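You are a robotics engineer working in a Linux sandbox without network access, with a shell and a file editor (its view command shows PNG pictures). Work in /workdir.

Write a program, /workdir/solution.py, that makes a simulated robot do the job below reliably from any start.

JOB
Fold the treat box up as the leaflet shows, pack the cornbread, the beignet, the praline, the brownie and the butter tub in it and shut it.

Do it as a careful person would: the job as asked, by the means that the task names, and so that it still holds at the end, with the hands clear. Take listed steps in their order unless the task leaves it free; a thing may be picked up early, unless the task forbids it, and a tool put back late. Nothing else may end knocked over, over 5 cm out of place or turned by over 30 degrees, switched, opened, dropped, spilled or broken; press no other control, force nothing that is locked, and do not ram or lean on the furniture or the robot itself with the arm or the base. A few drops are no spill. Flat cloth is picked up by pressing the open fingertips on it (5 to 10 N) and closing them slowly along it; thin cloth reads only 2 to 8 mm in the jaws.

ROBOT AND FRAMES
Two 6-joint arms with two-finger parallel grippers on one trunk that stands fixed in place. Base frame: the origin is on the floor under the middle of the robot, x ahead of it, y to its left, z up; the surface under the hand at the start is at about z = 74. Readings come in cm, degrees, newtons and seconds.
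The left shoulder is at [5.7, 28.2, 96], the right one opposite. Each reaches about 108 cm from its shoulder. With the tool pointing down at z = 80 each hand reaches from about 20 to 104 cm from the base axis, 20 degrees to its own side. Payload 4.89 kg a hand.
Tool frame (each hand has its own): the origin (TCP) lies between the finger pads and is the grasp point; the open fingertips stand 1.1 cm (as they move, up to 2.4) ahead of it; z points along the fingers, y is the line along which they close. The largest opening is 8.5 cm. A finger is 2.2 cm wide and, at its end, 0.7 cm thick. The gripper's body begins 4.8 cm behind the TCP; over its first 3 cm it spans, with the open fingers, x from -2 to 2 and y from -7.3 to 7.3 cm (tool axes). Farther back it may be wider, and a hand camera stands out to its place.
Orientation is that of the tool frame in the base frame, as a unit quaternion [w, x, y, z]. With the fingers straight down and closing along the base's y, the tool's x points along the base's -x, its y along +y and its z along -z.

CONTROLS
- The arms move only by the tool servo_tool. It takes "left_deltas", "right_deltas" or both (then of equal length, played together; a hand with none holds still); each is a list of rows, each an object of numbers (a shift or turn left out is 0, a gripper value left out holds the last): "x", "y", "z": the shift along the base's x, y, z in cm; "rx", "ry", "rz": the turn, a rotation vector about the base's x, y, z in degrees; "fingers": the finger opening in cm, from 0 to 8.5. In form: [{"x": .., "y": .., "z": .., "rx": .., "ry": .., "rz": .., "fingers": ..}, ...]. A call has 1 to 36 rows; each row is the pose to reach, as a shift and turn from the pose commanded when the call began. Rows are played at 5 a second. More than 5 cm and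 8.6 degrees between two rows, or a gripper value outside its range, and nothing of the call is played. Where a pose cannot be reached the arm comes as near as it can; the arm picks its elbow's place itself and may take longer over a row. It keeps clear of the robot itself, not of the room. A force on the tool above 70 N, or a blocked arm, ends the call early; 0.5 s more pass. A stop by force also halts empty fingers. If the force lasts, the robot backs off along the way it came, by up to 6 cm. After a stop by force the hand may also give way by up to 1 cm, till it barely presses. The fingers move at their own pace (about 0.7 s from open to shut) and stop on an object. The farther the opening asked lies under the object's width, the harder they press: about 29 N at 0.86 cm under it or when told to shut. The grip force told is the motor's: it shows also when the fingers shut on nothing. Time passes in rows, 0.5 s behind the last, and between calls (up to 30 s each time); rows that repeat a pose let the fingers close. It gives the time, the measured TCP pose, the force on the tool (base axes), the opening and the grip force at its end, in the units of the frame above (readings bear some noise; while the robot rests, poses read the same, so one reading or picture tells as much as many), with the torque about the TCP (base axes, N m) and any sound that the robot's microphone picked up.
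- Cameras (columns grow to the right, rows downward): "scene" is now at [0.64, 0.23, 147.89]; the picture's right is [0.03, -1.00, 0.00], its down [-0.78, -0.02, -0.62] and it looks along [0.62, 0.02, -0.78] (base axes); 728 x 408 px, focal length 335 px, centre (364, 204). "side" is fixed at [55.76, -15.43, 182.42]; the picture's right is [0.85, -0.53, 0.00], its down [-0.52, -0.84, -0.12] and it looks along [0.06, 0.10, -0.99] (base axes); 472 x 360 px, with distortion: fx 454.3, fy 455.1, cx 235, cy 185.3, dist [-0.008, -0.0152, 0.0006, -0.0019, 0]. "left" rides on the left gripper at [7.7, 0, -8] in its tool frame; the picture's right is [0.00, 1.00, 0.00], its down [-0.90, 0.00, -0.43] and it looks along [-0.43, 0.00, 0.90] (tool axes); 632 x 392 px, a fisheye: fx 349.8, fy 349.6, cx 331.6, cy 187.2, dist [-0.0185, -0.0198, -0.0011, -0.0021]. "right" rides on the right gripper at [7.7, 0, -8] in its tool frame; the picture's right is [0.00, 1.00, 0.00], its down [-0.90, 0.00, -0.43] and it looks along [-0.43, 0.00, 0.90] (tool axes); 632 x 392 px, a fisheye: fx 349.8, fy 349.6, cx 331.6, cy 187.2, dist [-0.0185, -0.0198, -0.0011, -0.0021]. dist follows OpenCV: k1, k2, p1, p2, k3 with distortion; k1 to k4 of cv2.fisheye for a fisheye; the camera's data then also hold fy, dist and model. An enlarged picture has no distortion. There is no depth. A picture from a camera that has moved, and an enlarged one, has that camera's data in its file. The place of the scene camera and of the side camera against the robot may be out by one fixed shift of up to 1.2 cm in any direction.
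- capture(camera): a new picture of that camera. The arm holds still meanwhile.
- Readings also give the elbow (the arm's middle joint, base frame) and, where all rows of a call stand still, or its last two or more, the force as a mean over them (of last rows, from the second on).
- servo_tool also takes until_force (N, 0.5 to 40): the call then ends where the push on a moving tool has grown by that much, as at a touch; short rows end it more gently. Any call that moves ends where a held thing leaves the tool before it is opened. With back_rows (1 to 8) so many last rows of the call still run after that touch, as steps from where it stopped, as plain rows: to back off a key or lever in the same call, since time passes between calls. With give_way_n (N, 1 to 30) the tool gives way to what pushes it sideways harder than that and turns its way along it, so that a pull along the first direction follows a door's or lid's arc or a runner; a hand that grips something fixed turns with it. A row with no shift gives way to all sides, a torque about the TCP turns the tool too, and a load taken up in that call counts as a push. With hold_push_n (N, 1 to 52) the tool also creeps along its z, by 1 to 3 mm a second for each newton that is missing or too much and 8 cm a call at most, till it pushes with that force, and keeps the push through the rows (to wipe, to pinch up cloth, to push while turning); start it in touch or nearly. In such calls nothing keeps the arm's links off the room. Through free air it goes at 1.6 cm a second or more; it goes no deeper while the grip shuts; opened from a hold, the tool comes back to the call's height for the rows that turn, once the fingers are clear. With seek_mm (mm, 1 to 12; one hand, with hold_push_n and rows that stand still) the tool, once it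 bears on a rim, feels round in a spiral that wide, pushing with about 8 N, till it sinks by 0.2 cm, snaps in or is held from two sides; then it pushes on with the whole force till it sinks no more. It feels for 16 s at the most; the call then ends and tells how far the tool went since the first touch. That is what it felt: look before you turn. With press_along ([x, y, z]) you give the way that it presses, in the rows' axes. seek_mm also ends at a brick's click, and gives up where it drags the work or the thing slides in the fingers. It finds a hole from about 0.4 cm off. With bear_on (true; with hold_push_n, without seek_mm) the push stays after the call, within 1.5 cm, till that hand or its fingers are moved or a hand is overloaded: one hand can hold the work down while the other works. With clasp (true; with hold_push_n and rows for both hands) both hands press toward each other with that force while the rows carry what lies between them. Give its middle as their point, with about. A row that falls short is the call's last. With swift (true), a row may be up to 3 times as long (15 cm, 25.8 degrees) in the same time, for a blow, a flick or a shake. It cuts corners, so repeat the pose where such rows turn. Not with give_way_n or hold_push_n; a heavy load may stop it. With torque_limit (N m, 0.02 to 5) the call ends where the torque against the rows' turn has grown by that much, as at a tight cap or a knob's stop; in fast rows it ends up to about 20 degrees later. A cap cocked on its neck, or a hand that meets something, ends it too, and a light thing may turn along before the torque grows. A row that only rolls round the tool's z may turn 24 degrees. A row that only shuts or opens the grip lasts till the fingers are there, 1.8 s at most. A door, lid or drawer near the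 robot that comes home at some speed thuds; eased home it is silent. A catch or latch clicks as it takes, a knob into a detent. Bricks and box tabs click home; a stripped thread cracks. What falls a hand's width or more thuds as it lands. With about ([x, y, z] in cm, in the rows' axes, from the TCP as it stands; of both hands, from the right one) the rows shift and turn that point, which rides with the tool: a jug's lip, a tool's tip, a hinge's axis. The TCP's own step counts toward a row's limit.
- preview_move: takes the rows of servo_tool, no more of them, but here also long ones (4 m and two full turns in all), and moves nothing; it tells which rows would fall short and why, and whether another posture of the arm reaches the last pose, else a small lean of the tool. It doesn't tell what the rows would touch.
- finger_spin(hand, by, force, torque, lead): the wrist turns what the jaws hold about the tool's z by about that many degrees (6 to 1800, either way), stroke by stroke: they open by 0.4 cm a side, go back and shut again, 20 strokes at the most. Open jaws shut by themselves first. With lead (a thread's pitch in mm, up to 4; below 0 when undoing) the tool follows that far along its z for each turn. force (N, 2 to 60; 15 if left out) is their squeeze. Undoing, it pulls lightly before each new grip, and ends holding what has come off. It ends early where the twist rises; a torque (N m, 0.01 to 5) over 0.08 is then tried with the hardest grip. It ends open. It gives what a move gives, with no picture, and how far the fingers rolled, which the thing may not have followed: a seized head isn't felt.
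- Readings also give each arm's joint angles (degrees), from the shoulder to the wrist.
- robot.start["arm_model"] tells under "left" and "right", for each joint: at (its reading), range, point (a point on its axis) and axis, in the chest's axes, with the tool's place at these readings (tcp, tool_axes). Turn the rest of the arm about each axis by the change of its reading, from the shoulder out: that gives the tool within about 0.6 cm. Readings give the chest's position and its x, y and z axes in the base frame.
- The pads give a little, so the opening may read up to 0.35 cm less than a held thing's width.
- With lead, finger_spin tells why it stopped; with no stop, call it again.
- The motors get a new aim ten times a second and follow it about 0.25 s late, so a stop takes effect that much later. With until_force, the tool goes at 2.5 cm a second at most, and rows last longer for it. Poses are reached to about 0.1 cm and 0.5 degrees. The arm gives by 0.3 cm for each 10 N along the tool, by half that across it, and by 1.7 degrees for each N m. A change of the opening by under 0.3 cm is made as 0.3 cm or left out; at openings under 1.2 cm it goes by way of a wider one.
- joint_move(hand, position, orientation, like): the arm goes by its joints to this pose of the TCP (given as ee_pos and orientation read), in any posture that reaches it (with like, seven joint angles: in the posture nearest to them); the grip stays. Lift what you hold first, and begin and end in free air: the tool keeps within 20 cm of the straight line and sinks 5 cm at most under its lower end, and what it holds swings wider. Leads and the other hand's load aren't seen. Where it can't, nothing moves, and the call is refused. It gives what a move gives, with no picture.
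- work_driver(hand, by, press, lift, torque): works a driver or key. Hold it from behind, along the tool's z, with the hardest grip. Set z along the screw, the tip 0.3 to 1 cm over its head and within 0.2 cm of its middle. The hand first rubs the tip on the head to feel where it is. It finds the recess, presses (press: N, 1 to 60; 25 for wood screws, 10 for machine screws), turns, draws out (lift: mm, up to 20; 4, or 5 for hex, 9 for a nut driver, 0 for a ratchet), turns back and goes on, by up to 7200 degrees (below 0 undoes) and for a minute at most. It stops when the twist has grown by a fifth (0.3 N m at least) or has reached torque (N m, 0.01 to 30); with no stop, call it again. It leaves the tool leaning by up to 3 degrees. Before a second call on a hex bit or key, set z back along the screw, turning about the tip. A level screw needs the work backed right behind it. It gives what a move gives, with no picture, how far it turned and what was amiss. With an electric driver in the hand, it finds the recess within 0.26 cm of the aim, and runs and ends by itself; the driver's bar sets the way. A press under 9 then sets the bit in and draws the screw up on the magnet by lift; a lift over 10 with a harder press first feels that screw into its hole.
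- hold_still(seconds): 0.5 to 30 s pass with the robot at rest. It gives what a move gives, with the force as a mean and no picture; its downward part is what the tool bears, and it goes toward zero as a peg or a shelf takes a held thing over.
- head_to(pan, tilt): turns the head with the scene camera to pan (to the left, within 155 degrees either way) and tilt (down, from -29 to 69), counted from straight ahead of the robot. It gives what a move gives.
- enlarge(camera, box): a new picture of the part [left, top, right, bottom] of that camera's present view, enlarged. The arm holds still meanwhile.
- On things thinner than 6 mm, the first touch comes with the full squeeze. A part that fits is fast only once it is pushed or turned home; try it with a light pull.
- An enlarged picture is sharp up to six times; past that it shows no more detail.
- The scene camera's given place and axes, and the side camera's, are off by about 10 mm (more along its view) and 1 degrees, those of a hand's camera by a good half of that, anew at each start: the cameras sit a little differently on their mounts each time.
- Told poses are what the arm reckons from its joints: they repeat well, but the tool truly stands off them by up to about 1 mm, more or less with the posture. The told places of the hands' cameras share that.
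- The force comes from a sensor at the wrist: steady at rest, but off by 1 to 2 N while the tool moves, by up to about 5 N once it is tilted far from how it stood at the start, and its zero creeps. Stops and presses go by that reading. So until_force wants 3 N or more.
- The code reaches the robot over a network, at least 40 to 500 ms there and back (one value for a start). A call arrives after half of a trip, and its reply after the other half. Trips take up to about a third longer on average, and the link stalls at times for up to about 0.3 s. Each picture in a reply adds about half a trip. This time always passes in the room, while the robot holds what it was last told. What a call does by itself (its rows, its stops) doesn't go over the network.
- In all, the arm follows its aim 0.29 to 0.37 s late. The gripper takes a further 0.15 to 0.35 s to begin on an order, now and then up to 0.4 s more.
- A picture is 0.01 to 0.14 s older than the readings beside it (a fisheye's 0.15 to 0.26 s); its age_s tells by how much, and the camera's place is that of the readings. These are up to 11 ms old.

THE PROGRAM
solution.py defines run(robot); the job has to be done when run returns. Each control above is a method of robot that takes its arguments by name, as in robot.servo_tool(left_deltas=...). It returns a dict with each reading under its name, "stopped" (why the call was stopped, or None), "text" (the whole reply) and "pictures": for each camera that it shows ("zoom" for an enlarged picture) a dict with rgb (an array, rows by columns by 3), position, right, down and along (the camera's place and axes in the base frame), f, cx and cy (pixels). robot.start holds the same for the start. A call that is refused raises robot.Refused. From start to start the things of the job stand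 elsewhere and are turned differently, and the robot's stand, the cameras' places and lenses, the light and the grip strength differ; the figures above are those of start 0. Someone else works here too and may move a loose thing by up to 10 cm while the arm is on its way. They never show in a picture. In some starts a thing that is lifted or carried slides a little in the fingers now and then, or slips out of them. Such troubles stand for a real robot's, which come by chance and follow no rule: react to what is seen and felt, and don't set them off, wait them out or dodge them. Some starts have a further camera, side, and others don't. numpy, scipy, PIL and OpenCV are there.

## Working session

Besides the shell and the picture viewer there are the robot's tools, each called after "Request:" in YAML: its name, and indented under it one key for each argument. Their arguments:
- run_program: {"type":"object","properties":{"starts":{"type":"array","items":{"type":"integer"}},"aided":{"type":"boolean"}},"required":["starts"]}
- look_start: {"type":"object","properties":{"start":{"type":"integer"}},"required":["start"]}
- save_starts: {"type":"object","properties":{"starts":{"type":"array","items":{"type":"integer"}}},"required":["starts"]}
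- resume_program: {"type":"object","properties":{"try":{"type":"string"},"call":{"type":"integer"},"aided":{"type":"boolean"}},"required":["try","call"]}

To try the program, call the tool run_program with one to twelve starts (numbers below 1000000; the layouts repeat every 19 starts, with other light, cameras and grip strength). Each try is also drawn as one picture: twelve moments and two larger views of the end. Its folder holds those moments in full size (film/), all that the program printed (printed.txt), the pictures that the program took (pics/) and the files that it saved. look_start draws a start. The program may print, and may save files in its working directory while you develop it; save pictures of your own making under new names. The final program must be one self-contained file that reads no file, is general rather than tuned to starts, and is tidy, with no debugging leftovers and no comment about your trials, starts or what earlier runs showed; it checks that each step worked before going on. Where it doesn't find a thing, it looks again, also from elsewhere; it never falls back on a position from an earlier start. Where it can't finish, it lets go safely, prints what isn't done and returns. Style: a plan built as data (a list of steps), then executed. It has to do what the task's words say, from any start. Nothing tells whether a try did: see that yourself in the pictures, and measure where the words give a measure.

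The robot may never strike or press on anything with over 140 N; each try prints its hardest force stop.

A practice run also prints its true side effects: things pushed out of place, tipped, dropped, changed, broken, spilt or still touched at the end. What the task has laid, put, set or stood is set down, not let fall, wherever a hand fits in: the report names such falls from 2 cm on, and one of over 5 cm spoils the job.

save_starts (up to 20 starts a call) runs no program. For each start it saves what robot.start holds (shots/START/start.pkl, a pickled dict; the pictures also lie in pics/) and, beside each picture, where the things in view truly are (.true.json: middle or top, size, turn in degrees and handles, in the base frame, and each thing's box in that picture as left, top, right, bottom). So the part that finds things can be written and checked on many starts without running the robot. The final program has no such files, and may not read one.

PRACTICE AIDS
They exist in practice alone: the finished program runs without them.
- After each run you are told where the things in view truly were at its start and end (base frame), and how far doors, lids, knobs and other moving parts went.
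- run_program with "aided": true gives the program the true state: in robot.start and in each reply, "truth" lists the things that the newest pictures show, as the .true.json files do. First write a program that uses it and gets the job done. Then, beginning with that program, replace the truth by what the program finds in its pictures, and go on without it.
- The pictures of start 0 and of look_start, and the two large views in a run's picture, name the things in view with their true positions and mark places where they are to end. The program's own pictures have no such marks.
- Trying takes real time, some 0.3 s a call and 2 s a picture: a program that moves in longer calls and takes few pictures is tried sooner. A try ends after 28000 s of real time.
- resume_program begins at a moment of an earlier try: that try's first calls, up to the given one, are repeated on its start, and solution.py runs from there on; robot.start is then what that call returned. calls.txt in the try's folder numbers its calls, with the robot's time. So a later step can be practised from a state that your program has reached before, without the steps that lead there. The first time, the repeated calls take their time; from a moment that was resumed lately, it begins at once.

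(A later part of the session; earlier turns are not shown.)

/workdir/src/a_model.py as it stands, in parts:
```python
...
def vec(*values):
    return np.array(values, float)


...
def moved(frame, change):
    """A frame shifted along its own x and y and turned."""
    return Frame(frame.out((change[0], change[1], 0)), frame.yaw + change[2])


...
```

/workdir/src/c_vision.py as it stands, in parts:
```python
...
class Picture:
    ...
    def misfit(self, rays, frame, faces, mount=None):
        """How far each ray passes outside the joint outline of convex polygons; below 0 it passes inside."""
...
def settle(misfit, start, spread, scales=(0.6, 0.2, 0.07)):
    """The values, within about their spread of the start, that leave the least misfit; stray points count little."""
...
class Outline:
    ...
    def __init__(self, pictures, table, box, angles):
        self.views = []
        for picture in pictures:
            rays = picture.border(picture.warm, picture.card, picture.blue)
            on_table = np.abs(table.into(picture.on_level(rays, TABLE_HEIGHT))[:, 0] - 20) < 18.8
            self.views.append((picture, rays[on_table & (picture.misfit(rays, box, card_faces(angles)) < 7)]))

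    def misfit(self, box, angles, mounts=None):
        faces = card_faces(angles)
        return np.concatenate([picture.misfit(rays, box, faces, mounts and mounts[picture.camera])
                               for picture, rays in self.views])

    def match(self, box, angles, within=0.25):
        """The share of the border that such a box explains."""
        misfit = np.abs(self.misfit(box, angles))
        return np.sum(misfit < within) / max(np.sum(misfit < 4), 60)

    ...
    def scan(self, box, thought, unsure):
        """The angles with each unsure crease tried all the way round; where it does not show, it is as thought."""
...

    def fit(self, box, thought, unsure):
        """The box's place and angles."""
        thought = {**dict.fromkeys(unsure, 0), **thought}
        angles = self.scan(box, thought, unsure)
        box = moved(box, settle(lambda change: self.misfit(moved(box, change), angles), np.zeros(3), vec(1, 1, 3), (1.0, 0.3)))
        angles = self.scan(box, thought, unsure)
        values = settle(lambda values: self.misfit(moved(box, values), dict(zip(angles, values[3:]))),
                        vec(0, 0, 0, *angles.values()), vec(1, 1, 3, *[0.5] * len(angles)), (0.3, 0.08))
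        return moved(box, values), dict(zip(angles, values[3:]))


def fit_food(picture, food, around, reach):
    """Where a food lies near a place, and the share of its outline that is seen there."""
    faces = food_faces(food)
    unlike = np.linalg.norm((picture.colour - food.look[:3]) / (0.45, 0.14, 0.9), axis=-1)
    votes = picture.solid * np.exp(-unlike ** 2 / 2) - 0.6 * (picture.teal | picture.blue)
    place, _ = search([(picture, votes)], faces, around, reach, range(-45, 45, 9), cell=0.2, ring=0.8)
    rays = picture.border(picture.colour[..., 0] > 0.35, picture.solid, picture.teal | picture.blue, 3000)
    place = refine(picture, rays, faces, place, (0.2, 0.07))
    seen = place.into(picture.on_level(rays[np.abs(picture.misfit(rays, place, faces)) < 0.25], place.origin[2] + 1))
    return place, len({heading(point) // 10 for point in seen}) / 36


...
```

```bash
cd /workdir; sed -n 1,330p src/e_steps.py
```

```text
# ---------------------------------------------------------------- the steps

class Step:
    """A step of the plan: attempt() acts, and review() looks at what came of it and tells whether it is done."""

    name = ""

    def attempt(self, job):
        raise NotImplementedError

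    def review(self, job):
        raise NotImplementedError


class Survey(Step):
    name = "find the table, the cutting board and the blank"

    def __init__(self):
        self.glances, self.found = [None, (-20, 55), (20, 55)], False

    def attempt(self, job):
        glance = self.glances.pop(0)
        if glance:
            job.arms.play(rows_through({hand: [pose, raised(pose, 5)] for hand, pose in job.arms.told.items()}))
            job.robot.head_to(pan=glance[0], tilt=glance[1])
        scene = job.picture("scene")
        job.room = Room(find_table(scene))
        job.box = find_box(scene, job.room.table, {})
        pictures = []
        for hand, ends in (("right", (-20, 10)), ("left", (10, -20))):
            for y, turn, distances in ((ends[0], 0, (31, 25)), (ends[1], 0, (31, 25)), (-6, 80, (36, 30)), (ends[0], -80, (22, 26))):
                pictures += job.look(**{hand: views(hand, job.box.out((0, y, 0)), turn, distances)})
        first = pictures[0]
        box, _ = search([(first, first.card * 1.0 - first.blue)], card_faces({}), job.box, 8, range(-8, 9, 2))
        box = refine(first, first.border(first.warm, first.card, first.blue), card_faces({}), box)
        outline = Outline(pictures + [scene], job.room.table, box, {})
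        job.box = outline.calibrate(box)
        job.room = Room(fit_table(pictures + [scene], job.room.table, job.box))
        job.board = find_board(scene, job.room.table)
        self.found = outline.match(job.box, {}) > 0.7

    def review(self, job):
        return self.found


def pressing(job, spots, shapes=(), handicap=0.0):
    """Ways to press two fingertips on the flat card at one of these spots, clear of the card that stands or will."""
    ways, card = [], KDTree(job.card({}, *shapes))
    for spot, toward, (lean, flip) in product(spots, range(0, 360, 30), ((12, 0), (25, 0), (25, 180), (38, 180))):
        def at(frame, point=(*spot, CARD + 1.1 * sin(lean)), R=tool(toward + flip, toward, lean)):
            return frame.tip(point, R, 2.4)
        balls = hand_balls(at(job.box))
        room = (card.query(balls[:, :3])[0] - balls[:, 3]).min()
        if room > 0.55:
            ways.append(Way(at, [raised(at(job.box), 7), at(job.box)], handicap + max(1.3 - room, 0)))
    return ways


def gripping_front_wall(*frames):
    ways = []
    for lean, camera in product((0, 15, -15), (0, 180)):
        def at(frame, z=2.6, w=2.6, R=tool(camera, 180, lean)):
            return frame.tip((0, 7.22, z), R, w)
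        ways.append(Way(at, [at(frame, z) for frame in frames for z in (9.6, 2.6)], abs(lean) / 40))
    return ways


class Slide(Step):
    """Slides the box to a place beside the cutting board where both arms have room for the folds that follow."""

    def __init__(self, name, folds):
        self.name, self.folds, self.goal, self.slides = name, folds, None, 0

    def places(self, job):
        """Places where the box is on the table and clear of the board, the leaflet and the wall; the likeliest first."""
        table, corners = job.room.table, np.vstack(card_faces(job.angles))
        edge = min(table.into(job.board.out(BOARD[0]))[:, 1].min(), -18.5)
        choices = product(np.arange(11, 27, 1.5), range(-40, 41, 10), (4, 9))
        for depth, yaw, spare in sorted(choices, key=lambda c: 3 * abs(c[0] - 17.5) + abs(c[1]) + 3 * c[2]):
            inward, along, _ = Frame((depth, 0, 0), yaw).out(corners).T
            if inward.max() < 38 and inward[:4].min() > 1:
                yield moved(table, (depth, edge - along.max() - spare, yaw))

    def best_place(self, job, folds):
        """The place with the most room for these folds, or for the first ones where no place serves them all."""
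        trial, trials = copy(job), []
        for fold in folds:
            trials.append((fold, trial.angles))
            trial.angles = {**trial.angles, **fold.outcome}
        best, best_room = job.box, -20.0
        for tried, trial.box in enumerate(self.places(job)):
            room = ENOUGH
            for index, (fold, trial.angles) in enumerate(trials):
                room = min(room, fold.stance(trial).room)
                if room <= best_room:
                    trials.insert(0, trials.pop(index))
                    break
            else:
                best, best_room = trial.box, room
            if best_room > 1.3 - 0.008 * tried:
                break
        return best if best_room > 0.2 or len(folds) == 1 else self.best_place(job, folds[:len(folds) // 2])

    def is_there(self, job):
        off = max(np.linalg.norm(job.box.origin - self.goal.origin) / 1.2, abs(wrap(job.box.yaw - self.goal.yaw)) / 3.5)
        return off < max(1, self.slides - 1)

    def attempt(self, job):
        self.goal = self.goal or self.best_place(job, self.folds)
        if not self.is_there(job):
            self.slides += 1
            (self.carry_by_wall if job.angles.get("wall top", 0) > 60 else self.drag)(job)

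    def drag(self, job):
        """Both hands press on the card, far apart, so that it turns with them."""
        arms, front = job.arms, [(0, 10), (0, 4)] if job.angles.get("front wall", 0) < 10 else [(0, 0)]
        ends = [[way._replace(poses=way.poses + [way.at(self.goal)]) for way in pressing(job, spots)]
                for spots in ([(0, -20), (0, -15)], front)]
        stance = job.best_stance(*ends)
        if stance.room < -0.5:
            raise NoWay("no room for both hands")
        ways = {stance.hand: stance.work, OTHER[stance.hand]: stance.hold}
        job.travel(**{hand: way.poses[0] for hand, way in ways.items()})
        job.confirm_box()
        for hand, way in ways.items():
            job.touch_down(hand, way.poses[1])
        push = dict(hold_push_n=10, press_along=[0, 0, -1])
        arms.play({hand: [arms.told[hand]] * 3 for hand in HANDS}, **push)
        change = vec(*job.box.into(self.goal.origin)[:2], wrap(self.goal.yaw - job.box.yaw))
        paths = {hand: [raised(way.at(moved(job.box, f * change)), (arms.told[hand].p - way.poses[1].p)[2])
                        for f in np.linspace(0, 1, 5)] for hand, way in ways.items()}
        arms.play(rows_through(paths, step=0.8, turn=2.5), **push)
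        job.box = self.goal
        job.lift_hands(HANDS)

    def carry_by_wall(self, job):
        hand, way = job.best_hand(gripping_front_wall(job.box, self.goal))
        job.travel_alone(hand, way.poses)
        job.confirm_box()
        job.arms.move(hand, [way.at(job.box), way.at(job.box, w=0.0)], step=2, dwell=4)
        job.arms.move(hand, [way.at(self.goal, w=0.0)], step=1.2, turn=3, dwell=1)
        job.box = self.goal
        job.arms.move(hand, [way.at(job.box)], dwell=4)
        job.arms.move(hand, [way.at(job.box, 9.6)], step=2)

    def review(self, job):
        job.inspect()
        return bool(self.goal) and self.is_there(job)


def pressing_front_wall(job, point=(0, 8.0, 5.45), lean=25):
    poses = [job.box.tip(point, tool(camera, 90, lean), 2.4) for camera in (90, -90)]
    return [Way(None, [raised(pose, 7), pose], 0) for pose in poses]


class Fold(Step):
    """A step in which one hand holds the box down and the other works on it.

    The outcome gives the angles at which creases are due to rest after it, and accepted their bounds.
    """

    outcome, accepted, shunned = {}, {}, ()

    def stance(self, job):
        def doubt(way):
            return sum(np.linalg.norm(job.box.into(way.poses[1].p) - point) < 0.3 for point in self.shunned)
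        return job.best_stance(self.works(job), [way._replace(handicap=way.handicap + 2 * doubt(way)) for way in self.holds(job)])

    def attempt(self, job):
        stance = self.stance(job)
        if stance.room < 0.2:
            carry_out(job, Slide("make room", [self]))
            stance = self.stance(job)
        if stance.room < -0.5:
            raise NoWay("no room for both hands")
        job.travel(**{stance.hand: stance.work.poses[0], OTHER[stance.hand]: stance.hold.poses[0]})
        if job.hold_down(OTHER[stance.hand], stance.hold.poses[1]) > 0.5:
            self.shunned += (job.box.into(stance.hold.poses[1].p),)
            raise Trouble("the holding hand rests on something")
        job.confirm_box()
        self.work(job, stance.hand, stance.work.at)
        job.angles.update(self.outcome)

    def review(self, job):
        job.inspect(list(self.outcome))
        return all(least <= job.angles[name] <= most for name, (least, most) in self.accepted.items())


class EdgeLift(Fold):
    """A fold that begins by lifting a flat panel with the friction of shut fingers on its free edge.

    The poses are functions of (outward, height), counted from the panel's crease.
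    The edge has to rise so high for the panel to stay ajar, and the lifted panel resists with so many newtons.
    """

    panel, length, rise, resists = "", 0.0, 0.0, 1.3

    def edge_pushes(self, job, offsets):
        """The fingers lean in over the card, so that their leading edge is the lowest; they straighten up as they go."""
        out = vec(*PANELS[self.panel].out, 0)
        inward = heading(-out)
        for offset, flip, last in product(offsets, (0, 180), (5, -8)):
            def at(outward, height, done=0.0, offset=offset, flip=flip, last=last):
                point = vec(*PANELS[self.panel].hinge, height) + offset * np.cross(Z, out) + outward * out
                return job.box.tip(point, tool(inward + flip, inward, 13 + (last - 13) * done), 0.0, (-1.1 if flip else 1.1, 0, 0))
            yield at, 0.3 * (last < 0)

    def feel_table(self, arms, hand, at):
        """Lowers the fingers outside the edge; returns the height at which they graze the table, and the idle force."""
        outside = self.length + 0.7
        arms.move(hand, [at(outside, 2), at(outside, 0.6)], dwell=2)
        idle = arms.force(hand)
        for height in (0.05, -0.1, -0.25, -0.4):
            arms.move(hand, [at(outside, height)], step=0.15, dwell=3)
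            push = (arms.force(hand) - idle)[2]
            if push > 2:
                return height + 0.03 * (push - 0.8), idle
        return -0.3, idle

    def bear_on_edge(self, arms, hand, at, height, idle, force):
        """Creeps up to the edge till the fingers bear on it with this force; returns how far out they are then."""
        edge = self.length
        arms.move(hand, [at(edge + 0.6, height), at(edge, height)], step=0.3, dwell=2)
        while edge > self.length - 1.2:
            felt = arms.force(hand) - idle
            push = felt @ (at(1, 0).p - at(0, 0).p) - 0.4 * max(felt[2], 0)
            if push > force:
                return edge
            edge -= np.clip((force + 1.5 - push) * 0.04, 0.08, 0.3)
            arms.move(hand, [at(edge, height)], dwell=2)
        return None

    def pry(self, arms, hand, at, height, idle, force):
        """Lifts the edge so far that the panel stays ajar, and tells whether the fingers kept hold of it."""
        length, edge = self.length, self.bear_on_edge(arms, hand, at, height, idle, force)
        if edge is None:
            raise Trouble("the card's edge is not where it was seen")

        def lifted(share, outward):
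            rise = share * self.rise
            return at(edge + outward - length + np.sqrt(length ** 2 - rise ** 2), height + rise)

        arms.move(hand, [lifted(share, -0.06) for share in (0.04, 0.08, 0.14, 0.22, 0.32, 0.46, 0.62, 0.8, 0.9, 1)], dwell=2)
        held = np.linalg.norm(arms.force(hand) - idle) > 1.3
        back = [lifted(share, 0.14) for share in (0.88, 0.73, 0.6, 0.48, 0.48)]
        arms.move(hand, back + [at(length + 0.6, up) for up in (0.45 * self.rise, 0.9, height + 0.2)])
        return held

    def lift(self, arms, hand, at, path, ajar):
        """Pries the panel up unless it is ajar, then leads its edge along a path from where it lay."""
        length = self.length
        if ajar:
            return arms.move(hand, [at(length + 0.7, 0.6)] + [at(length - 0.3 + out, up - 0.4) for out, up in path])
        for force in (6.5, 8, 9.5, 9.5):
            height, idle = self.feel_table(arms, hand, at)
            if self.pry(arms, hand, at, height, idle, force):
                edge = self.bear_on_edge(arms, hand, at, height + 0.2, idle, 6) or length - 0.3
                arms.move(hand, [at(edge + out, up - 0.4) for out, up in path], dwell=2)
                if np.linalg.norm(arms.force(hand) - idle) > self.resists:
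                    return
                arms.move(hand, [raised(arms.told[hand], 1), at(length + 0.7, 4)])
        raise Trouble("the card's edge slips off the fingers")


class Crease(EdgeLift):
    """Lifts a flat panel and pushes it over well past where it is to stay, since it springs back."""

    def __init__(self, panel, length, final, accepted, offsets, spots):
        self.name = f"fold up the {panel}"
        self.panel, self.length, self.final, self.offsets, self.spots = panel, length, final, offsets, spots
        self.rise = 1.15 * np.sqrt(length)
        self.outcome = {panel: 0.57 * final, **{name: -20 for name in PANELS if "ear" in name and PANELS[name].parent == panel}}
        self.accepted = {panel: accepted}

    def over(self, at, angles):
        radius = 0.76 * self.length
        return [at(radius * cos(a) + 0.09 * sin(a), 0.1 + radius * sin(a) - 0.09 * cos(a), min(1, (a - 55) / 70)) for a in angles]

    def works(self, job):
        return [Way(at, [at(self.length + 0.8, 8), at(self.length + 0.8, 0), *self.over(at, (90, self.final))], handicap)
                for at, handicap in self.edge_pushes(job, self.offsets)]

    def holds(self, job):
        return pressing(job, self.spots, [{self.panel: angle} for angle in (100, 125, self.final)])

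    def work(self, job, hand, at):
        arms, length, final = job.arms, self.length, self.final
        arc = [(length * (cos(a) - 1), length * sin(a)) for a in (10, 16, 23, 31, 39, 47, 55)]
        self.lift(arms, hand, at, arc, job.angles.get(self.panel, 0) > 18)
        arms.move(hand, self.over(at, [*np.arange(72, final - 18, 12), *np.linspace(final - 14, final, 5)]), dwell=2)
        arms.wait(5)
        arms.move(hand, self.over(at, (0.79 * final, 0.58 * final)) + [at(length * cos(0.56 * final) + 0.7, length + 2.5, 0.6)])


def fold_side(side):
    inward = -2 if side == "far" else 2
    return Crease(f"{side} side", WALL, 162, (78, 125), (-4.5, 4.5, 0), [(inward, -4), (inward, 4)])


def fold_wing(side):
    inward = -2 if side == "far" else 2
    return Crease(f"{side} wing", 4.8, 170, (88, 125), (0, -2, 2), [(inward, y) for y in (-17, -20, -23)])


def fold_flap():
    return Crease("flap", 4.6, 108, (48, 80), (0, -4, 4), [(0, y) for y in (-15, -17, -19)])


class FoldEar(Fold):
    """Takes an ear loosely between the fingers, holds it nearly flat against its side and sets the side upright."""

    def __init__(self, side, end):
        self.panel = panel = f"{side} {end} ear"
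        self.name = f"fold in the {panel}"
        self.sx, self.sy = (1 if side == "far" else -1), (1 if end == "front" else -1)
        self.outcome, self.accepted = {panel: 88, f"{side} side": 90}, {panel: (55, 125), f"{side} side": (75, 110)}
        self.sweep = [{panel: angle} for angle in (-30, 20, 60, 100, 130)]

    def first(self, job):
        return job.angles[self.panel] if job.angles[self.panel] > 5 else -10

    def works(self, job):
        """The fingers rise as they go, which keeps the ear's lower edge from dragging."""
        ways = []
        for flip, lean in product((0, 180), (0, 6)):
            def at(angle, up=0.0, w=0.7 + 0.045 * lean, flip=flip, lean=lean):
                ear = vec(-self.sx * sin(angle), self.sy * cos(angle), 0)
                return job.box.tip(vec(8.6 * self.sx, 7.23 * self.sy, np.interp(angle, (5, 80), (1.9, 3.4)) + up) + 4.7 * ear,
```

```bash
cd /workdir; sed -n 330,600p src/e_steps.py
```

```text
                return job.box.tip(vec(8.6 * self.sx, 7.23 * self.sy, np.interp(angle, (5, 80), (1.9, 3.4)) + up) + 4.7 * ear,
                                   tool(heading(ear) + flip, heading(-self.sx * X), lean), w)
            poses = [at(self.first(job), 7, 5), at(self.first(job), 0, 5), *map(at, range(10, 161, 25)), self.beside(job, at, 4.2)]
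            ways.append(Way(at, poses, lean / 12))
        return ways

    def beside(self, job, at, z, x=None):
        """A pose outside the side wall; without x it is clear of the wall, however that leans."""
        x = x or 11.3 + WALL * cos(min(job.angles[PANELS[self.panel].parent], 90))
        return job.box.tip((self.sx * x, 5.5 * self.sy, z), job.box.R.T @ at(88).R, 1.5)

    def holds(self, job):
        sx, sy = self.sx, self.sy
        choices = {0.0: [(0, -3 * sy), (-3 * sx, -2 * sy), (-4 * sx, 0)], 0.2: [(0, -11 * sy), (-5 * sx, 11 * sy)],
                   0.4: [(-4 * sx, 16 * sy)]}
        return [way for handicap, spots in choices.items() for way in pressing(job, spots, self.sweep, handicap)]

    def work(self, job, hand, at):
        arms, first = job.arms, self.first(job)
        arms.move(hand, [at(first, 3, 5), at(first, 0, 5), at(first)], dwell=4)
        arms.move(hand, [at(a) for a in np.arange(160, first, -7.5)[::-1]], dwell=2)
        arms.wait(6)
        arms.move(hand, [at(152), at(145)] + [at(a, 0, 1.5) for a in np.linspace(137, 90, 7)], dwell=1)
        arms.move(hand, [at(90, 2, 1.5), at(90, 4.5, 1.5)], dwell=1)
        arms.move(hand, [self.beside(job, at, z) for z in (7.5, 4.2)], dwell=1)
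        arms.move(hand, [self.beside(job, at, 4.2, 9.62)], step=0.5, dwell=2)
        arms.move(hand, [self.beside(job, at, z, 10.6) for z in (4.4, 9)])


def pressing_base(job):
    return pressing(job, [(0, -4), (0, -3), (0, -2)])


class RaiseFront(EdgeLift):
    """Lifts the front strip by its end and pushes it up, so that it stays standing."""

    name, panel, length, rise, resists = "fold up the front wall", "inner wall", 5.22, 3.35, 0.0
    outcome, accepted = {"front wall": 48, "wall top": 14, "inner wall": 12}, {"front wall": (30, 100)}

    @staticmethod
    def curl_point(wall, curl, along):
        """(y, z) of the point of the inner wall's outer face that lies so far from its crease."""
        top = min(0.78 * curl, 90)
        return folded("inner wall", (0, 13.35 + along, 0), {"front wall": wall, "wall top": top, "inner wall": curl - top})[1:]

    def pushes(self, at):
        return [at(*self.curl_point(wall, curl, 4.1) - (13.35, 0), (wall - 40) / 40) for wall, curl in ((48, 62), (62, 60), (75, 58))]

    def works(self, job):
        return [Way(at, [at(6, 8), at(6, 0), *self.pushes(at)], handicap) for at, handicap in self.edge_pushes(job, (0,))]

    def holds(self, job):
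        return pressing_base(job)

    def work(self, job, hand, at):
        path = [self.curl_point(wall, curl, 5.22) - (18.57, 0.2)
                for wall, curl in ((0, 12), (2, 17), (5, 23), (10, 30), (15, 39), (21, 47), (28, 54), (36, 60))]
        self.lift(job.arms, hand, at, path, job.angles.get("front wall", 0) > 8)
        job.arms.move(hand, self.pushes(at), step=1, dwell=5)
        job.arms.move(hand, [at(2.5, 8.5, 0.8), at(4, 13, 0.8)])


class TuckFront(Fold):
    """Rolls the inner wall over the ears with one finger, pinches it against the front wall and draws it down."""

    name = "roll the inner wall over the ears"
    outcome, accepted = {"front wall": 90, "wall top": 90, "inner wall": 90}, {"front wall": (80, 100)}
    # (y of the inner finger, height, opening)
    PUSH = [(18, 7, 4.6), (13.5, 7.6, 4.6), (10, 8.4, 4.6), (7, 8.6, 4.6)]
    ROLL = [(5.2, 7.8, 4.6), (4.3, 6.6, 4.5), (4, 5.6, 4.3), (4, 4.8, 3.9), (4.1, 3.3, 3.6)]
    PINCH = [(4.5, 2.2, 3.15), (5.0, 1.6, 2.6), (5.5, 1.6, 2.1), (6.0, 1.7, 1.6), (6.5, 1.85, 1.1), (7.22, 2.0, 0)]

    def __init__(self):
        self.pinched = False

    def works(self, job):
        ways = []
        for camera, aside in product((0, 180), (0, -10, 10)):
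            def at(y, z, w, camera=camera, aside=aside):
                return job.box.tip((0, y + w / 2, z), tool(camera, 0, aside), w)
            ways.append(Way(at, [at(18, 14, 4.6)] + [at(*p) for p in self.PUSH[::3] + self.ROLL[2:3] + self.PINCH[-1:]], abs(aside) / 40))
        return ways

    def holds(self, job):
        return pressing_base(job)

    def work(self, job, hand, at):
        arms = job.arms
        arms.move(hand, [at(*p) for p in self.PUSH], step=1.5)
        arms.move(hand, [at(*p) for p in self.ROLL], step=0.4)
        for p in self.PINCH:
            arms.move(hand, [at(*p)], step=0.4, dwell=2)
            if arms.force(hand)[2] > 15:
                break
        arms.move(hand, [arms.told[hand]], dwell=5)
        self.pinched = arms.pose(hand).w < 1.0
        if self.pinched:
            arms.move(hand, [at(7.22, 1.2, 0)], step=0.3, dwell=1)
            arms.move(hand, [at(6.42, 1.2, 1.6)], dwell=4)
        arms.move(hand, [at(5.9, 2, 2.6)], dwell=4)
        arms.move(hand, [at(5.9, 9, 2.6)], step=2)

    def review(self, job):
        return super().review(job) and self.pinched


class LockFront(Step):
    """Presses on the front wall till the inner wall's two tabs have clicked into their slots."""

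    name = "press the tabs home"

    def __init__(self):
        self.pressed = False

    def draw_down(self, job):
        """Draws the inner wall down and outward by friction, which brings the tabs over their slots."""
        hand, way = job.best_hand(gripping_front_wall(job.box))
        job.travel_alone(hand, way.poses)
        for _ in range(2):
            job.arms.move(hand, [way.at(job.box, 2.4, w) for w in (2.6, 0.0)], step=2, dwell=4)
            job.arms.move(hand, [way.at(job.box, 1.5, 0.0)], step=0.3, dwell=1)
            job.arms.move(hand, [way.at(job.box, 1.5, 1.6)], dwell=4)
        job.arms.move(hand, [way.at(job.box, 9.6)], step=2)

    def attempt(self, job):
        if self.pressed:
            self.draw_down(job)
        for x in (0, 4.7, -4.7) if self.pressed else (0,):
            if job.arms.clicks < 2:
                hand, way = job.best_hand(pressing_front_wall(job, (x, 7.2, 5.65), 8))
                job.travel_alone(hand, way.poses)
                job.hold_down(hand, way.poses[1], 12)
                for force in (16, 20, 25):
                    if job.arms.clicks < 2:
                        job.arms.move(hand, [job.arms.told[hand]], dwell=5, hold_push_n=force, press_along=[0, 0, -1])
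                job.let_go()
        self.pressed = True

    def review(self, job):
        job.inspect()
        return job.arms.clicks >= 2


class LiftLid(Fold):
    """Takes the lid by its upright flap and bends it up, so that it stays off the table."""

    name = "lift the lid off the table"
    outcome = {"back wall": 12, "lid": 15}
    # (back wall, lid, flap)
    SHAPES = [(0, 0, 64), (1, 8, 65), (3, 16, 66), (7, 23, 67), (14, 28, 68), (26, 31, 68)]

    def works(self, job):
        ways = []
        for camera in (0, 180):
            def at(wall, lid, flap, w=0.0, along=1.8, camera=camera):
                point = folded("flap", (0, -27.07 - along, CARD / 2), {"back wall": wall, "lid": lid, "flap": flap})
                return job.box.tip(point, tool(camera, 90, wall + lid + flap - 90), w)
            ways.append(Way(at, [at(*self.lies(job), 3.5, 9)] + [at(*shape) for shape in self.SHAPES[::2] + self.SHAPES[-1:]], 0))
        return ways

    @staticmethod
    def lies(job):
        return job.angles.get("back wall", 0), job.angles.get("lid", 0), 64

    def holds(self, job):
        return pressing_front_wall(job)

    def work(self, job, hand, at):
        arms, first = job.arms, self.lies(job)
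        arms.move(hand, [at(*first, 3.5), at(*first)], step=2, dwell=5)
        arms.move(hand, [at(*shape) for shape in self.SHAPES if sum(shape) > sum(first) + 4], step=1.5, dwell=10)
        arms.move(hand, [at(12, 17, 64), at(12, 17, 64, 3.5)], step=2, dwell=4)
        arms.move(hand, [at(12, 17, 64, 3.5, 9)], step=2)

    def review(self, job):
        return super().review(job) and folded("lid", (0, -27.07, 0), job.angles)[2] > 2.8


class RaiseLid(Fold):
    """Pushes the lid on from behind with shut fingers till the back wall stands."""

    name = "fold up the back wall"
    outcome, accepted = {"back wall": 45, "lid": 25}, {"back wall": (28, 100)}
    # (back wall, lid, how far from the lid's end the fingers touch it)
    PATH = [(15, 17, 4.5), (28, 18, 4), (42, 19, 3.5), (58, 20, 3), (74, 21, 3), (90, 27, 3), (90, 38, 3), (90, 48, 3)]

    def works(self, job):
        ways = []
        for camera, lean in product((-90, 0, 180), (30, 20)):
            def at(wall, lid, inside=3.0, off=0.0, camera=camera, lean=lean):
                corner = folded("lid", (0, -27.07, 0), {"back wall": wall, "lid": lid})
                slope = max(wall + lid, 90 - lean)
                point = corner + inside * vec(0, cos(slope), -sin(slope)) - off * vec(0, sin(slope), cos(slope))
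                return job.box.tip(point, tool(camera, -90, lean), 0.0, tool(camera).T @ Y * (1.1, 0.7, 0))
            ways.append(Way(at, [at(8, 12, -8, 4), at(8, 12, 3.6, 1.5)] + [at(*p) for p in self.PATH[1::2]], (30 - lean) / 30))
        return ways

    def holds(self, job):
        return pressing_front_wall(job)

    def work(self, job, hand, at):
        arms = job.arms
        arms.move(hand, [at(8, 12, 3.6, 1.5)], step=2)
        arms.move(hand, [at(*p) for p in self.PATH], step=1.5, dwell=1)
        arms.wait(5)
        arms.move(hand, [at(88, 32), at(65, 28), at(45, 22), at(35, 18, 3, 1), at(35, 18, -6, 2)], step=2)


class ShutLid(Fold):
    """One open hand pushes the lid over and backs the box; the other bends the flap in and presses the lid home."""

    name = "shut the lid"
    outcome = {"back wall": 88, "lid": 91, "flap": 88, "far wing": 92, "near wing": 92}
    accepted = {"back wall": (80, 100), "flap": (70, 125), "far wing": (70, 125), "near wing": (70, 125)}
    # (back wall, lid) and (lid, flap)
    OVER = [(35, 22, 5), (45, 26), (60, 28), (75, 30), (90, 33), (90, 42), (90, 50)]
    TUCK = [(62, 66), (63, 78), (64, 90), (66, 102), (71, 105), (76, 105)]

    @staticmethod
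    def on_flap(job, lid, flap, off=0.0):
        point = folded("flap", (0, -27.07 - 2.9, -off), {"back wall": 90, "lid": lid, "flap": flap})
        return job.box.tip(point, tool(90, 90, 15), 0.0, (-1.1, 0, 0))

    @staticmethod
    def on_lid(job, lid, off=0.0):
        point = folded("lid", (0, -12.87 - 11.5, -off), {"back wall": 90, "lid": lid})
        return job.box.tip(point, tool(90, 90, 15), 0.0, (1.1 if lid > 75 else 0, 0, 0))

    def works(self, job):
        ways = []
        for camera in (0, 180):
            def at(wall, lid, back=0.0, camera=camera):
                point = folded("lid", (0, -12.87 - 7.7, 0), {"back wall": wall, "lid": lid}) - back * Y
                return job.box.tip(point, tool(camera, -90, 38), 8.5, tool(camera).T @ Y * 4.25)
            ways.append(Way(at, [raised(at(35, 22, 7), 12)] + [at(*shape) for shape in self.OVER[::2] + [(90, 58)]], 0))
        return ways

    def holds(self, job):
        way = pressing_front_wall(job)[0]
        return [way._replace(poses=way.poses + [self.on_flap(job, 58, 60, 2), self.on_lid(job, 74, 2), self.on_lid(job, 90)])]

    def work(self, job, hand, at):
        arms, helper = job.arms, OTHER[hand]
        arms.move(hand, [at(*shape) for shape in self.OVER], step=2, dwell=1)
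        job.holder = None
        arms.move(helper, [raised(arms.told[helper], 1.5), self.on_flap(job, 70, 40, 3)], step=1.5, dwell=2)
        arms.take_as_told(helper)
        arms.move(hand, [at(90, 58, -0.3)], step=0.6, dwell=1)
        arms.move(helper, [self.on_flap(job, 58, 60, 2), self.on_flap(job, 58, 62)], step=1.5)
        for shape in self.TUCK:
            arms.move(helper, [self.on_flap(job, *shape)], step=0.4, dwell=1)
        clear = [self.on_flap(job, 76, 105, 1.5), raised(self.on_flap(job, 76, 105, 2), 5), self.on_lid(job, 74, 2)]
        arms.move(helper, clear, step=1.5, dwell=1)
        arms.move(helper, [self.on_lid(job, lid) for lid in (76, 83, 90.5)], step=0.5, dwell=1)
        arms.wait(4)
        arms.move(helper, [self.on_lid(job, 90, off) for off in (2, 12)])
        arms.move(hand, [at(90, 58, 2), raised(at(90, 58, 4), 10)])

    def review(self, job):
        return super().review(job) and job.angles["back wall"] + job.angles["lid"] > 173
```

```bash
cd /workdir; cat src/f_pack.py src/g_plan.py; cat dev/dbg2.py; cat dev/quiet.py; cat dev/iv.py
```

```text
Grasp = namedtuple("Grasp", "score hand turn lean opening slot_turn")


class Pack(Step):
    """Lifts a food with a light grip and sets it down in its slot in the box."""

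    GRIP_HEIGHT, HOVER, CARRY = 0.75, 2.6, 7.0

    def __init__(self, item):
        self.name, self.item, self.food = f"pack the {item}", item, FOODS[item]
        self.grips = 0

    def find(self, job):
        """Looks for the foods that are not yet packed: on the cutting board first, then on either side of it."""
        table, names = job.room.table, [name for name in FOODS if name not in job.packed]

        def allowed(points):
            x, y, _ = np.moveaxis(job.box.into(points), -1, 0)
            return (np.abs(table.into(points)[..., 0] - 11) < 11.5) & ((np.abs(x) > 10) | (np.abs(y + 5) > 14))

        job.foods = {}
        for along, turn in ((0, 0), (-10, 45), (10, -45)):
            point = job.board.origin + table.R @ vec(0, along, 0)
            picture, = job.look(left=views("left", point, turn, (28, 24)))
            for name, lump in find_foods(picture, names, job.board, allowed).items():
                job.foods[name], _ = fit_food(picture, FOODS[name], self.resting(job, lump), 1)
            if self.item in job.foods:
                return
        raise Trouble(f"the {self.item} is not in view")

    @staticmethod
    def resting(job, point, yaw=0.0):
        """The frame of a food at this point, on the cutting board or else on the table."""
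        on_board = (np.abs(job.board.into(point)[:2]) < BOARD[0][:, :2].max(0)).all()
        return Frame((*point[:2], TABLE_HEIGHT + BOARD_HEIGHT * on_board), yaw)

    def at_food(self, job, grasp, up=0.0, w=None):
        w = grasp.opening if w is None else w
        return job.foods[self.item].tip((0, 0, self.GRIP_HEIGHT + up), tool(grasp.turn, grasp.turn, grasp.lean), w)

    def at_slot(self, job, grasp, up=0.0, w=None):
        w = self.food.width if w is None else w
        return job.box.tip((*self.food.slot[:2], CARD + self.GRIP_HEIGHT + up), tool(grasp.slot_turn, grasp.slot_turn, grasp.lean), w)

    def grasps(self, job):
        """The grasps that leave room for the fingers between the foods and for the arm, the best first."""
        place, food, card = job.foods[self.item], self.food, job.card()
        others = np.vstack([job.box.out(along_outline([(*corner, 0) for corner in PANELS["base"].outline], 0.5))] +
                           [frame.out(along_outline(food_faces(FOODS[name])[3], 0.5))
                            for name, frame in {**job.foods, **job.packed}.items() if name != self.item])
        grasps = []
        for turn, lean in product(range(0, 360, 90 if food.squareness > 2 else 15), (0, 12, -12, 22, -22)):
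            across, along, _ = moved(place, (0, 0, turn)).into(others).T
            beside = np.abs(across - 1.2 * sin(lean)) < 1.5 + 1.2 * abs(sin(lean))
            spare = np.min(np.abs(along[beside]), initial=9) - food.width / 2 - 0.85
            for hand, slot_turn in product(HANDS, (food.slot[2] + 90, food.slot[2] - 90)):
                grasp = Grasp(0, hand, turn, lean, food.width + np.clip(spare, 0.7, 1.8), slot_turn)
                poses = [at(job, grasp, up) for up in (0, self.CARRY) for at in (self.at_food, self.at_slot)]
                room, balls = job.room_for(hand, poses)
                if balls is not None:
                    room = min(room, *(gap(arm_balls(hand, pose)[:HAND_BALLS], card) + 1.0 for pose in poses[:2]))
                    swing = abs(arm_joints(hand, poses[0])[0][5] - arm_joints(hand, poses[1])[0][5])
                    grasps.append(grasp._replace(score=min(room, 1.2, 2 * spare - 0.8) - abs(lean) / 60 - swing / 900))
        return sorted((grasp for grasp in grasps if grasp.score > -1), key=lambda grasp: -grasp.score)

    def come_over(self, job):
        """Takes a hand over the food for the best grasp that has a clear way on to the slot; returns both."""
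        for grasp in self.grasps(job)[:6]:
            hand, other = grasp.hand, OTHER[grasp.hand]
            ends = [at(job, grasp, self.CARRY, self.food.width) for at in (self.at_food, self.at_slot)]
            aside = job.clear_pose(other, parked(other), ends)
            try:
                way = job.route({hand: ends[0], other: aside}, {hand: ends[1]})[hand]
            except NoWay:
                continue
            job.travel(**{hand: self.at_food(job, grasp, self.CARRY), other: aside})
            return grasp, way
        raise NoWay(f"no room to take the {self.item}")

    def hover(self, job):
        """Brings a hand just over the food, following it if it has been moved; returns the grasp and the way on."""
        for _ in range(4):
            if self.item not in job.foods:
                self.find(job)
            (grasp, way), thought = self.come_over(job), job.foods[self.item]
            job.arms.move(grasp.hand, [self.at_food(job, grasp, self.HOVER)], step=2, dwell=3)
            if (np.abs(job.box.into(thought.origin)[:2]) < (8.6, 7.46)).all():
                return grasp, way
            place, seen = fit_food(job.picture(grasp.hand), self.food, thought, 1.5)
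            turn = wrap(place.yaw - thought.yaw, 90) if self.food.squareness > 2 else 0
            if seen > 0.5 and np.linalg.norm(place.origin - thought.origin) < 0.6 and abs(turn) < 12:
                job.foods[self.item] = Frame(place.origin, thought.yaw + turn)
                return grasp, way
            job.arms.move(grasp.hand, [self.at_food(job, grasp, self.CARRY)])
            job.foods = {}
        raise Trouble(f"the {self.item} does not lie where it was seen")

    def grip(self, job, grasp):
        """Closes the fingers a little further each time, till they hold without denting; returns their opening."""
        arms, hand, (widest, narrowest) = job.arms, grasp.hand, self.food.grip
        self.grips += 1
        for w in np.arange(widest, narrowest - 0.12, -0.04):
            arms.move(hand, [self.at_food(job, grasp, 0, w + 0.5)], dwell=3)
            arms.move(hand, [self.at_food(job, grasp, 0, w)], dwell=4)
            squeeze = arms.squeeze(hand)
            if squeeze > 0.4 * self.grips + (1.0 if w > narrowest else 0.2):
                break
        if squeeze < 0.35:
            arms.move(hand, [self.at_food(job, grasp)], dwell=3)
            raise Trouble(f"the fingers do not feel the {self.item}")
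        return w

    def attempt(self, job):
        arms, (grasp, way) = job.arms, self.hover(job)
        hand = grasp.hand
        try:
            arms.move(hand, [self.at_food(job, grasp, self.HOVER)], dwell=1)
            if arms.lower(hand, self.at_food(job, grasp), 0.3, 3.5):
                raise Trouble(f"the fingers came down on something by the {self.item}")
            w = self.grip(job, grasp)
            arms.carrying = True
            arms.move(hand, [self.at_food(job, grasp, up, w) for up in (0.5, 1.2)], dwell=4)
            if arms.squeeze(hand) < 0.3:
                raise Trouble(f"the {self.item} slips out of the fingers")
            arms.move(hand, [self.at_food(job, grasp, self.CARRY, w)], step=2)
            arms.move(hand, [pose._replace(w=w) for pose in way])
            arms.move(hand, [self.at_slot(job, grasp, 3, w)], step=1.5, dwell=1)
            arms.lower(hand, self.at_slot(job, grasp, 0, w), 0.3, 4)
        finally:
            arms.carrying = False
            del job.foods[self.item]
        up = (arms.told[hand].p - self.at_slot(job, grasp, 0, w).p)[2]
        arms.move(hand, [self.at_slot(job, grasp, up, self.food.width + 0.6)], dwell=4)
        arms.move(hand, [self.at_slot(job, grasp, self.CARRY, self.food.width + 0.6)], step=1.5)

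    def review(self, job):
        """A food that lies in the box but off its slot is taken up again, where that can be done."""
        picture, = job.look(left=views("left", job.box.out(2 * Y), 0, (30, 26)))
        place = find_in_box(picture, self.food, job.box, job.packed.values())
        if place is None:
            return False
        job.foods[self.item] = place
        askew = abs(wrap(place.yaw - job.box.yaw, 90)) if self.food.squareness > 4 else 0
        astray = np.linalg.norm(job.box.into(place.origin)[:2] - self.food.slot[:2])
        if (astray > 1.2 or askew > 17) and self.grips < ATTEMPTS - 1 and self.grasps(job):
            return False
        job.packed[self.item] = job.foods.pop(self.item)
        return True


# ---------------------------------------------------------------- the plan

ATTEMPTS = 4


def make_plan():
    tray = [fold_side("far"), fold_side("near"),
            *(FoldEar(side, end) for end in ("back", "front") for side in ("near", "far")),
            RaiseFront(), TuckFront()]
    lid = [fold_wing("far"), fold_wing("near"), fold_flap(), LiftLid(), RaiseLid()]
    shut = ShutLid()
    return [Survey(), Slide("slide the blank to where both hands reach it", tray), *tray, LockFront(),
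            Slide("slide the tray up to the cutting board", lid + [shut]), *lid, *map(Pack, FOODS), shut]


def survives(job, action):
    """What an action returns; where it runs into trouble, the hands back off and None is returned."""
    try:
        return action(job)
    except (Trouble, job.robot.Refused) as trouble:
        print(f"  {trouble}")
    try:
        job.back_off()
    except (Trouble, job.robot.Refused) as trouble:
        print(f"  the hands could not back off: {trouble}")
    return None


def carry_out(job, step):
    for _ in range(ATTEMPTS):
        survives(job, step.attempt)
        if survives(job, step.review):
            return True
    return False


def run(robot):
    job, plan = Job(robot), make_plan()
    for index, step in enumerate(plan):
        print(step.name)
        if not carry_out(job, step):
            survives(job, Job.back_off)
            print("Not done: " + "; ".join(left.name for left in plan[index:]))
            return
    print("The box is folded, packed and shut.")


import pickle, base64, time
np.set_printoptions(precision=2, suppress=True, linewidth=200)
SEEN={}; N=[0]; T=[0]; STATE=None; VERB=[False]
def key(n): return n[10:].replace('left','far').replace('right','near').replace('lid wing','wing').replace('lid flap','flap')
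def short(n): return ''.join(w[0] for w in n.split()) if ' ' in n else n
def true_angles(): return {key(n):t['now'] for n,t in SEEN.items() if n.startswith('treat box ') and 'now' in t and t['n']>=N[0]-3}
def true_box():
    b=SEEN.get("treat box"); return b and Frame((*b["centre"][:2],74),b["yaw"]+180)
def off(F,G,per=360): return f"{G.into(F.origin)[:2]}{wrap(F.yaw-G.yaw,per):+.1f}" if G else "?"
def true_food(n):
    t=SEEN.get(n); return t and Frame((*t['centre'][:2],74.8),t['yaw'])
class Counting:
    def __init__(s,robot):
        s.r=robot; s.start=robot.start; s.Refused=robot.Refused; s.note(robot.start)
    def note(s,r):
        for t in r.get("truth") or []: SEEN[t["name"]]=dict(t,n=N[0])
        T[0]=r.get("t",T[0])
    def __getattr__(s,k):
        if k.startswith('__'): raise AttributeError(k)
        def f(**kw):
            r=getattr(s.r,k)(**kw); N[0]+=1; s.note(r)
            bad=[l[:110] for l in r["text"].split("\n") if any(w in l for w in("leant","its limit","out of reach","heard"))]
            if r.get("stopped") and "as much as was asked" not in r["text"] and "left the tool" not in r["stopped"]: bad.append(r["stopped"][:90])
            if bad: print("   !",N[0],bad)
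            return r
        return f
def wrapm(cls,name,after):
    old=getattr(cls,name)
    def new(self,*a,**k):
        r=old(self,*a,**k); after(r,self,*a,**k); return r
    setattr(cls,name,new)
LASTM=[0,0]
def _m(r,self,box,angles,within=0.25): LASTM[:]=[r,int(np.sum(np.abs(self.misfit(box,angles))<4))]
wrapm(Outline,'match',_m)
def _i(r,job,unsure=()):
    ta=true_angles(); o=[f"{short(n)}{job.angles.get(n,0):.0f}/{ta[n]:.0f}" if n in ta else f"{short(n)}{job.angles.get(n,0):.0f}" for n in PANELS if n in unsure or (n in ta and abs(ta[n]-job.angles.get(n,0))>7)]
    print(f"   saw {off(job.box,true_box())} m{LASTM[0]:.2f}/{LASTM[1]}",*o)
wrapm(Job,'inspect',_i)
wrapm(Job,'confirm_box',lambda r,job:(LASTM[0]<0.75 or LASTM[1]<100) and print(f"   confirm m{LASTM[0]:.2f}/{LASTM[1]} {off(job.box,true_box())}"))
wrapm(Survey,'attempt',lambda r,s,job:print(f"   survey {off(job.box,true_box())} m{LASTM[0]:.2f} box",job.room.table.into(job.box.origin)[:2],round(wrap(job.box.yaw-job.room.table.yaw)),"board",off(job.board,true_food('teal cutting board'),90)))
REH=[0]
_bp=Slide.best_place
def _best(self,job,folds):
    REH[0]+=1; r=_bp(self,job,folds); REH[0]-=1
    if not REH[0]: print("   goal",job.room.table.into(r.origin)[:2],round(wrap(r.yaw-job.room.table.yaw)))
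    return r
Slide.best_place=_best
def _st(s,self,job):
    def d(P): R=job.box.R.T@P.R; return f"cam{heading(R[:,0]):.0f} lean{np.degrees(np.arccos(np.clip(-R[2,2],-1,1))):.0f}@{heading(-R[:,2]):.0f}"
    if not REH[0] and (VERB[0] or s.room<1): print(f"   stance {s.room:.1f}",*((s.hand,d(s.work.poses[0]),"hold",job.box.into(s.hold.poses[1].p+s.hold.poses[1].R[:,2]*2.4)[:2].round(0),d(s.hold.poses[1])) if s.hand else ()))
wrapm(Fold,'stance',_st)
wrapm(Slide,'review',lambda r,s,job:r or print('   off goal',s.goal and off(job.box,s.goal)))
wrapm(Pack,'hover',lambda r,s,job:[print(f"   hover {off(job.foods[s.item],true_food(s.item),90)} {g.hand} score{g.score:.1f} turn{g.turn} lean{g.lean} open{g.opening:.1f}") for g in r[:1]])
wrapm(Pack,'grip',lambda w,s,job,g:print(f"   grip {w:.2f} reads {job.arms.pose(g.hand).w:.2f} {job.arms.reply[g.hand+'_finger_force']}N"))
def _pk(r,s,job):
    t=SEEN.get(s.item)
    if t: print("   put",r,job.box.into(t['centre'])-(*s.food.slot[:2],0),*(['tilt',t['tilt']] if t['tilt'] else []))
wrapm(Pack,'review',_pk)
def zoom(job,p=(0,0,2),rad=14,cam="scene"):
    c=job.robot.capture(camera=cam)["pictures"][cam]
    d=job.box.out(p)-c["position"]; z=d@c["along"]
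    u=c["cx"]+c["f"]*(d@c["right"])/z; v=c["cy"]+c["f"]*(d@c["down"])/z; k=rad*c["f"]/z; H,W=c["rgb"].shape[:2]
    job.robot.enlarge(camera=cam,box=[int(max(0,u-k*W/H)),int(max(0,v-k)),int(min(W,u+k*W/H)),int(min(H,v+k))])
def pack(x):
    if isinstance(x,Frame): return ('F',x.origin,x.yaw)
    if isinstance(x,Room): return ('R',pack(x.table))
    if isinstance(x,Camera): return ('C',x.__dict__)
    if isinstance(x,Pose): return ('P',*x)
    if isinstance(x,dict): return {k:pack(v) for k,v in x.items()}
    return x
def unpack(x):
    if isinstance(x,dict): return {k:unpack(v) for k,v in x.items()}
    if isinstance(x,tuple):
        if x[0]=='C': c=Camera(1,1); c.__dict__.update(x[1]); return c
        return {'F':Frame,'P':Pose,'R':lambda t:Room(unpack(t))}[x[0]](*x[1:])
    return x
def edit_plan(plan): return plan
def run(robot):
    job=Job(Counting(robot)); plan=edit_plan(make_plan()); first=0
    if STATE:
        first,N[0],d,told,job.arms.clicks=pickle.loads(base64.b64decode(STATE)); job.__dict__.update(unpack(d)); job.arms.told=unpack(told); job.packed=job.packed or {}
    for i,step in list(enumerate(plan))[first:]:
        pickle.dump((i,N[0],pack({k:v for k,v in job.__dict__.items() if k not in('robot','arms')}),pack(job.arms.told),job.arms.clicks),open(f"state{i}.pkl","wb"))
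        print(f"{i} {step.name[:34]} #{N[0]} t{T[0]:.0f}")
        if not carry_out(job,step): print("GAVE UP"); survives(job,Job.back_off); break
    else: print("ALL DONE",f"t{T[0]:.0f}")
    if job.box: zoom(job)
def tlog(job,*what,names=("front wall","wall top","inner wall")):
    ta=true_angles(); h=[h for h in HANDS if job.arms.pose(h).p[2]<90]
    print("    ",*what,*[f"{short(n)}{ta[n]:.1f}" for n in names if n in ta],off(true_box(),job.box) if true_box() else '',*[f"{k[0]}F{np.round(job.arms.force(k)@job.box.R,1)} w{job.arms.pose(k).w:.2f}" for k in h])
wrapm(Job,'hold_down',lambda r,job,hand,pose,force=20:r and r>0.2 and print(f"   held {r:.2f} high"))
wrapm(EdgeLift,'pry',lambda r,s,arms,hand,at,h,idle,force:r or print(f"   pry {force} slipped"))
import builtins
FULL=open('full.txt','w'); STEP=['']; SAWS=[0]
def print(*a,**k):
    line=' '.join(map(str,a)); FULL.write(line+'\n'); FULL.flush()
    if line[0].isdigit(): STEP[0]=line.split()[0]; SAWS[0]=0; return
    w=line.split()
    if w[0]=='saw':
        SAWS[0]+=1
        if (SAWS[0]==1 or STEP[0]=='1') and float(re.search(r' m([\d.]+)/',line).group(1))>0.9: return
    if w[0] in('survey','goal','hover','off') or 'click, click' in line or line.startswith('   put True'): return
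    if w[0]=='stance' and float(w[1])>0.45: return
    if w[0]=='confirm' and float(w[1][1:5])>0.62: return
    if w[0]=='grip' and 0.9<float(w[-1][:-1])<3.6: return
    builtins.print(STEP[0]+':',' '.join(w))
"iv.py run state left right [unsure...] : replays inspect on saved pictures"
import sys,os,json,glob
os.environ['OMP_NUM_THREADS']='1'
exec(''.join(open(f).read() for f in sorted(glob.glob('/workdir/src/[a-g]_*.py')))+open('/workdir/dev/dbg2.py').read())
from PIL import Image
def loadjob(run,state):
    d=pickle.load(open(f'/workdir/runs/{run}/state{state}.pkl','rb'))[2]
    class R: start={h+k:v for h in HANDS for k,v in (('_ee_pos',[50,0,100]),('_orientation',[0,0,1,0]),('_grip_width',8))}
    job=Job(R); job.__dict__.update(unpack(d)); return job
def pic(job,run,name):
    p=f'/workdir/runs/{run}/pics/{name}'; d=json.load(open(p+'.json')); d={k:(np.array(v) if isinstance(v,list) else v) for k,v in d.items()}
    d['rgb']=np.array(Image.open(p+'.png').convert('RGB')); return Picture(d,job.cameras[name.split('_')[1]])
def draw(outline,box,angles,out):
    ims=[]
    for picture,rays in outline.views:
        im=picture.data['rgb'].copy(); m=picture.misfit(rays,box,card_faces(angles))
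        a=np.arccos(rays[:,2:]); px=picture.centre+picture.focal*rays[:,:2]/np.sin(a)*a*picture.stretch(a)
        for p,e in zip(px,m): cv2.circle(im,tuple(int(v) for v in p),1,(0,255,0) if abs(e)<0.25 else (255,255,0) if abs(e)>4 else (255,0,0) if e>0 else (255,0,255),-1)
        ims.append(im)
    Image.fromarray(np.hstack(ims)).save(out)
if __name__=='__main__':
    run,state,l,r=sys.argv[1:5]; job=loadjob(run,state); step=make_plan()[int(state)]
    job.angles.update(getattr(step,'outcome',{})); unsure=list(getattr(step,'outcome',{}))
    ps=[pic(job,run,l+'_left'),pic(job,run,r+'_right')]
    o=Outline(ps,job.room.table,job.box,job.angles); t=time.time(); box,angles=o.fit(job.box,job.angles,unsure)
    print(o.match(box,angles),off(box,job.box),{k:round(angles[k]) for k in unsure},time.time()-t,{k:c.mount for k,c in job.cameras.items()})
    draw(o,box,angles,sys.argv[5])
```

```bash
cd /workdir; cp -r src dev/src_v3; python3 - <<'E'
import re
p='src/c_vision.py'; s=open(p).read()
s=s.replace("""[:, 0] - 20) < 18.8""","""[:, 0] - 21) < 18""")
old=s[s.index("    def fit(self, box, thought, unsure):"):s.index("def fit_food(")]
new='''    def fit(self, box, thought, unsure):
        """The box's place and angles."""
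        def placed(angles):
            change = settle(lambda change: self.misfit(moved(box, change), angles), np.zeros(3), vec(1, 1, 3), (1.0, 0.3))
            place = moved(box, change)
            angles = self.scan(place, thought, unsure)
            values = settle(lambda values: self.misfit(moved(place, values), dict(zip(angles, values[3:]))),
                            vec(0, 0, 0, *angles.values()), vec(1, 1, 3, *[0.5] * len(angles)), (0.3, 0.08))
            return moved(place, values), dict(zip(angles, values[3:]))

        thought = {**dict.fromkeys(unsure, 0), **thought}
        guesses = [thought, self.scan(box, thought, unsure)] if unsure else [thought]
        return max(map(placed, guesses), key=lambda fit: self.match(*fit))


'''
s=s.replace(old,new); open(p,'w').write(s)
E
python3 dev/iv.py 086_start47 22 614 615 /tmp/b.png; python3 dev/iv.py 086_start62 22 619 620 /tmp/c.png; ls runs | tail -30
```

```text
0.9953271028037384 [-0.1   0.57]-0.1 {'back wall': 87, 'lid': 91, 'flap': 88, 'far wing': 92, 'near wing': 92} 2.015606164932251 {'scene': array([-1.84,  1.02,  0.21, -0.07,  0.39, -0.74]), 'left': array([ 0.24, -0.29, -0.51, -0.04,  0.55, -0.42]), 'right': array([ 0.17,  0.21,  0.56,  0.08,  0.34, -0.75])}
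0.9968354430379747 [0.05 0.15]-0.5 {'back wall': 88, 'lid': 91, 'flap': 88, 'far wing': 92, 'near wing': 92} 1.6864135265350342 {'scene': array([-0.51,  0.97,  0.4 ,  0.53,  0.08,  0.42]), 'left': array([-0.16,  0.62, -1.53, -0.46, -0.23, -0.07]), 'right': array([ 0.53,  0.05, -0.41, -0.14,  0.22, -0.25])}
073_start40
074_start40
075_start57
075_start59
075_start64
075_start67
076_start57
077_start57
078_start21
078_start28
078_start57
079_start64
080_start64
081_start39
081_start42
081_start43
081_start44
081_start60
081_start78
082_start43
083_start43
084_start43
085_start43
086_start46
086_start47
086_start49
086_start51
086_start62
086_start69
087_start47
```

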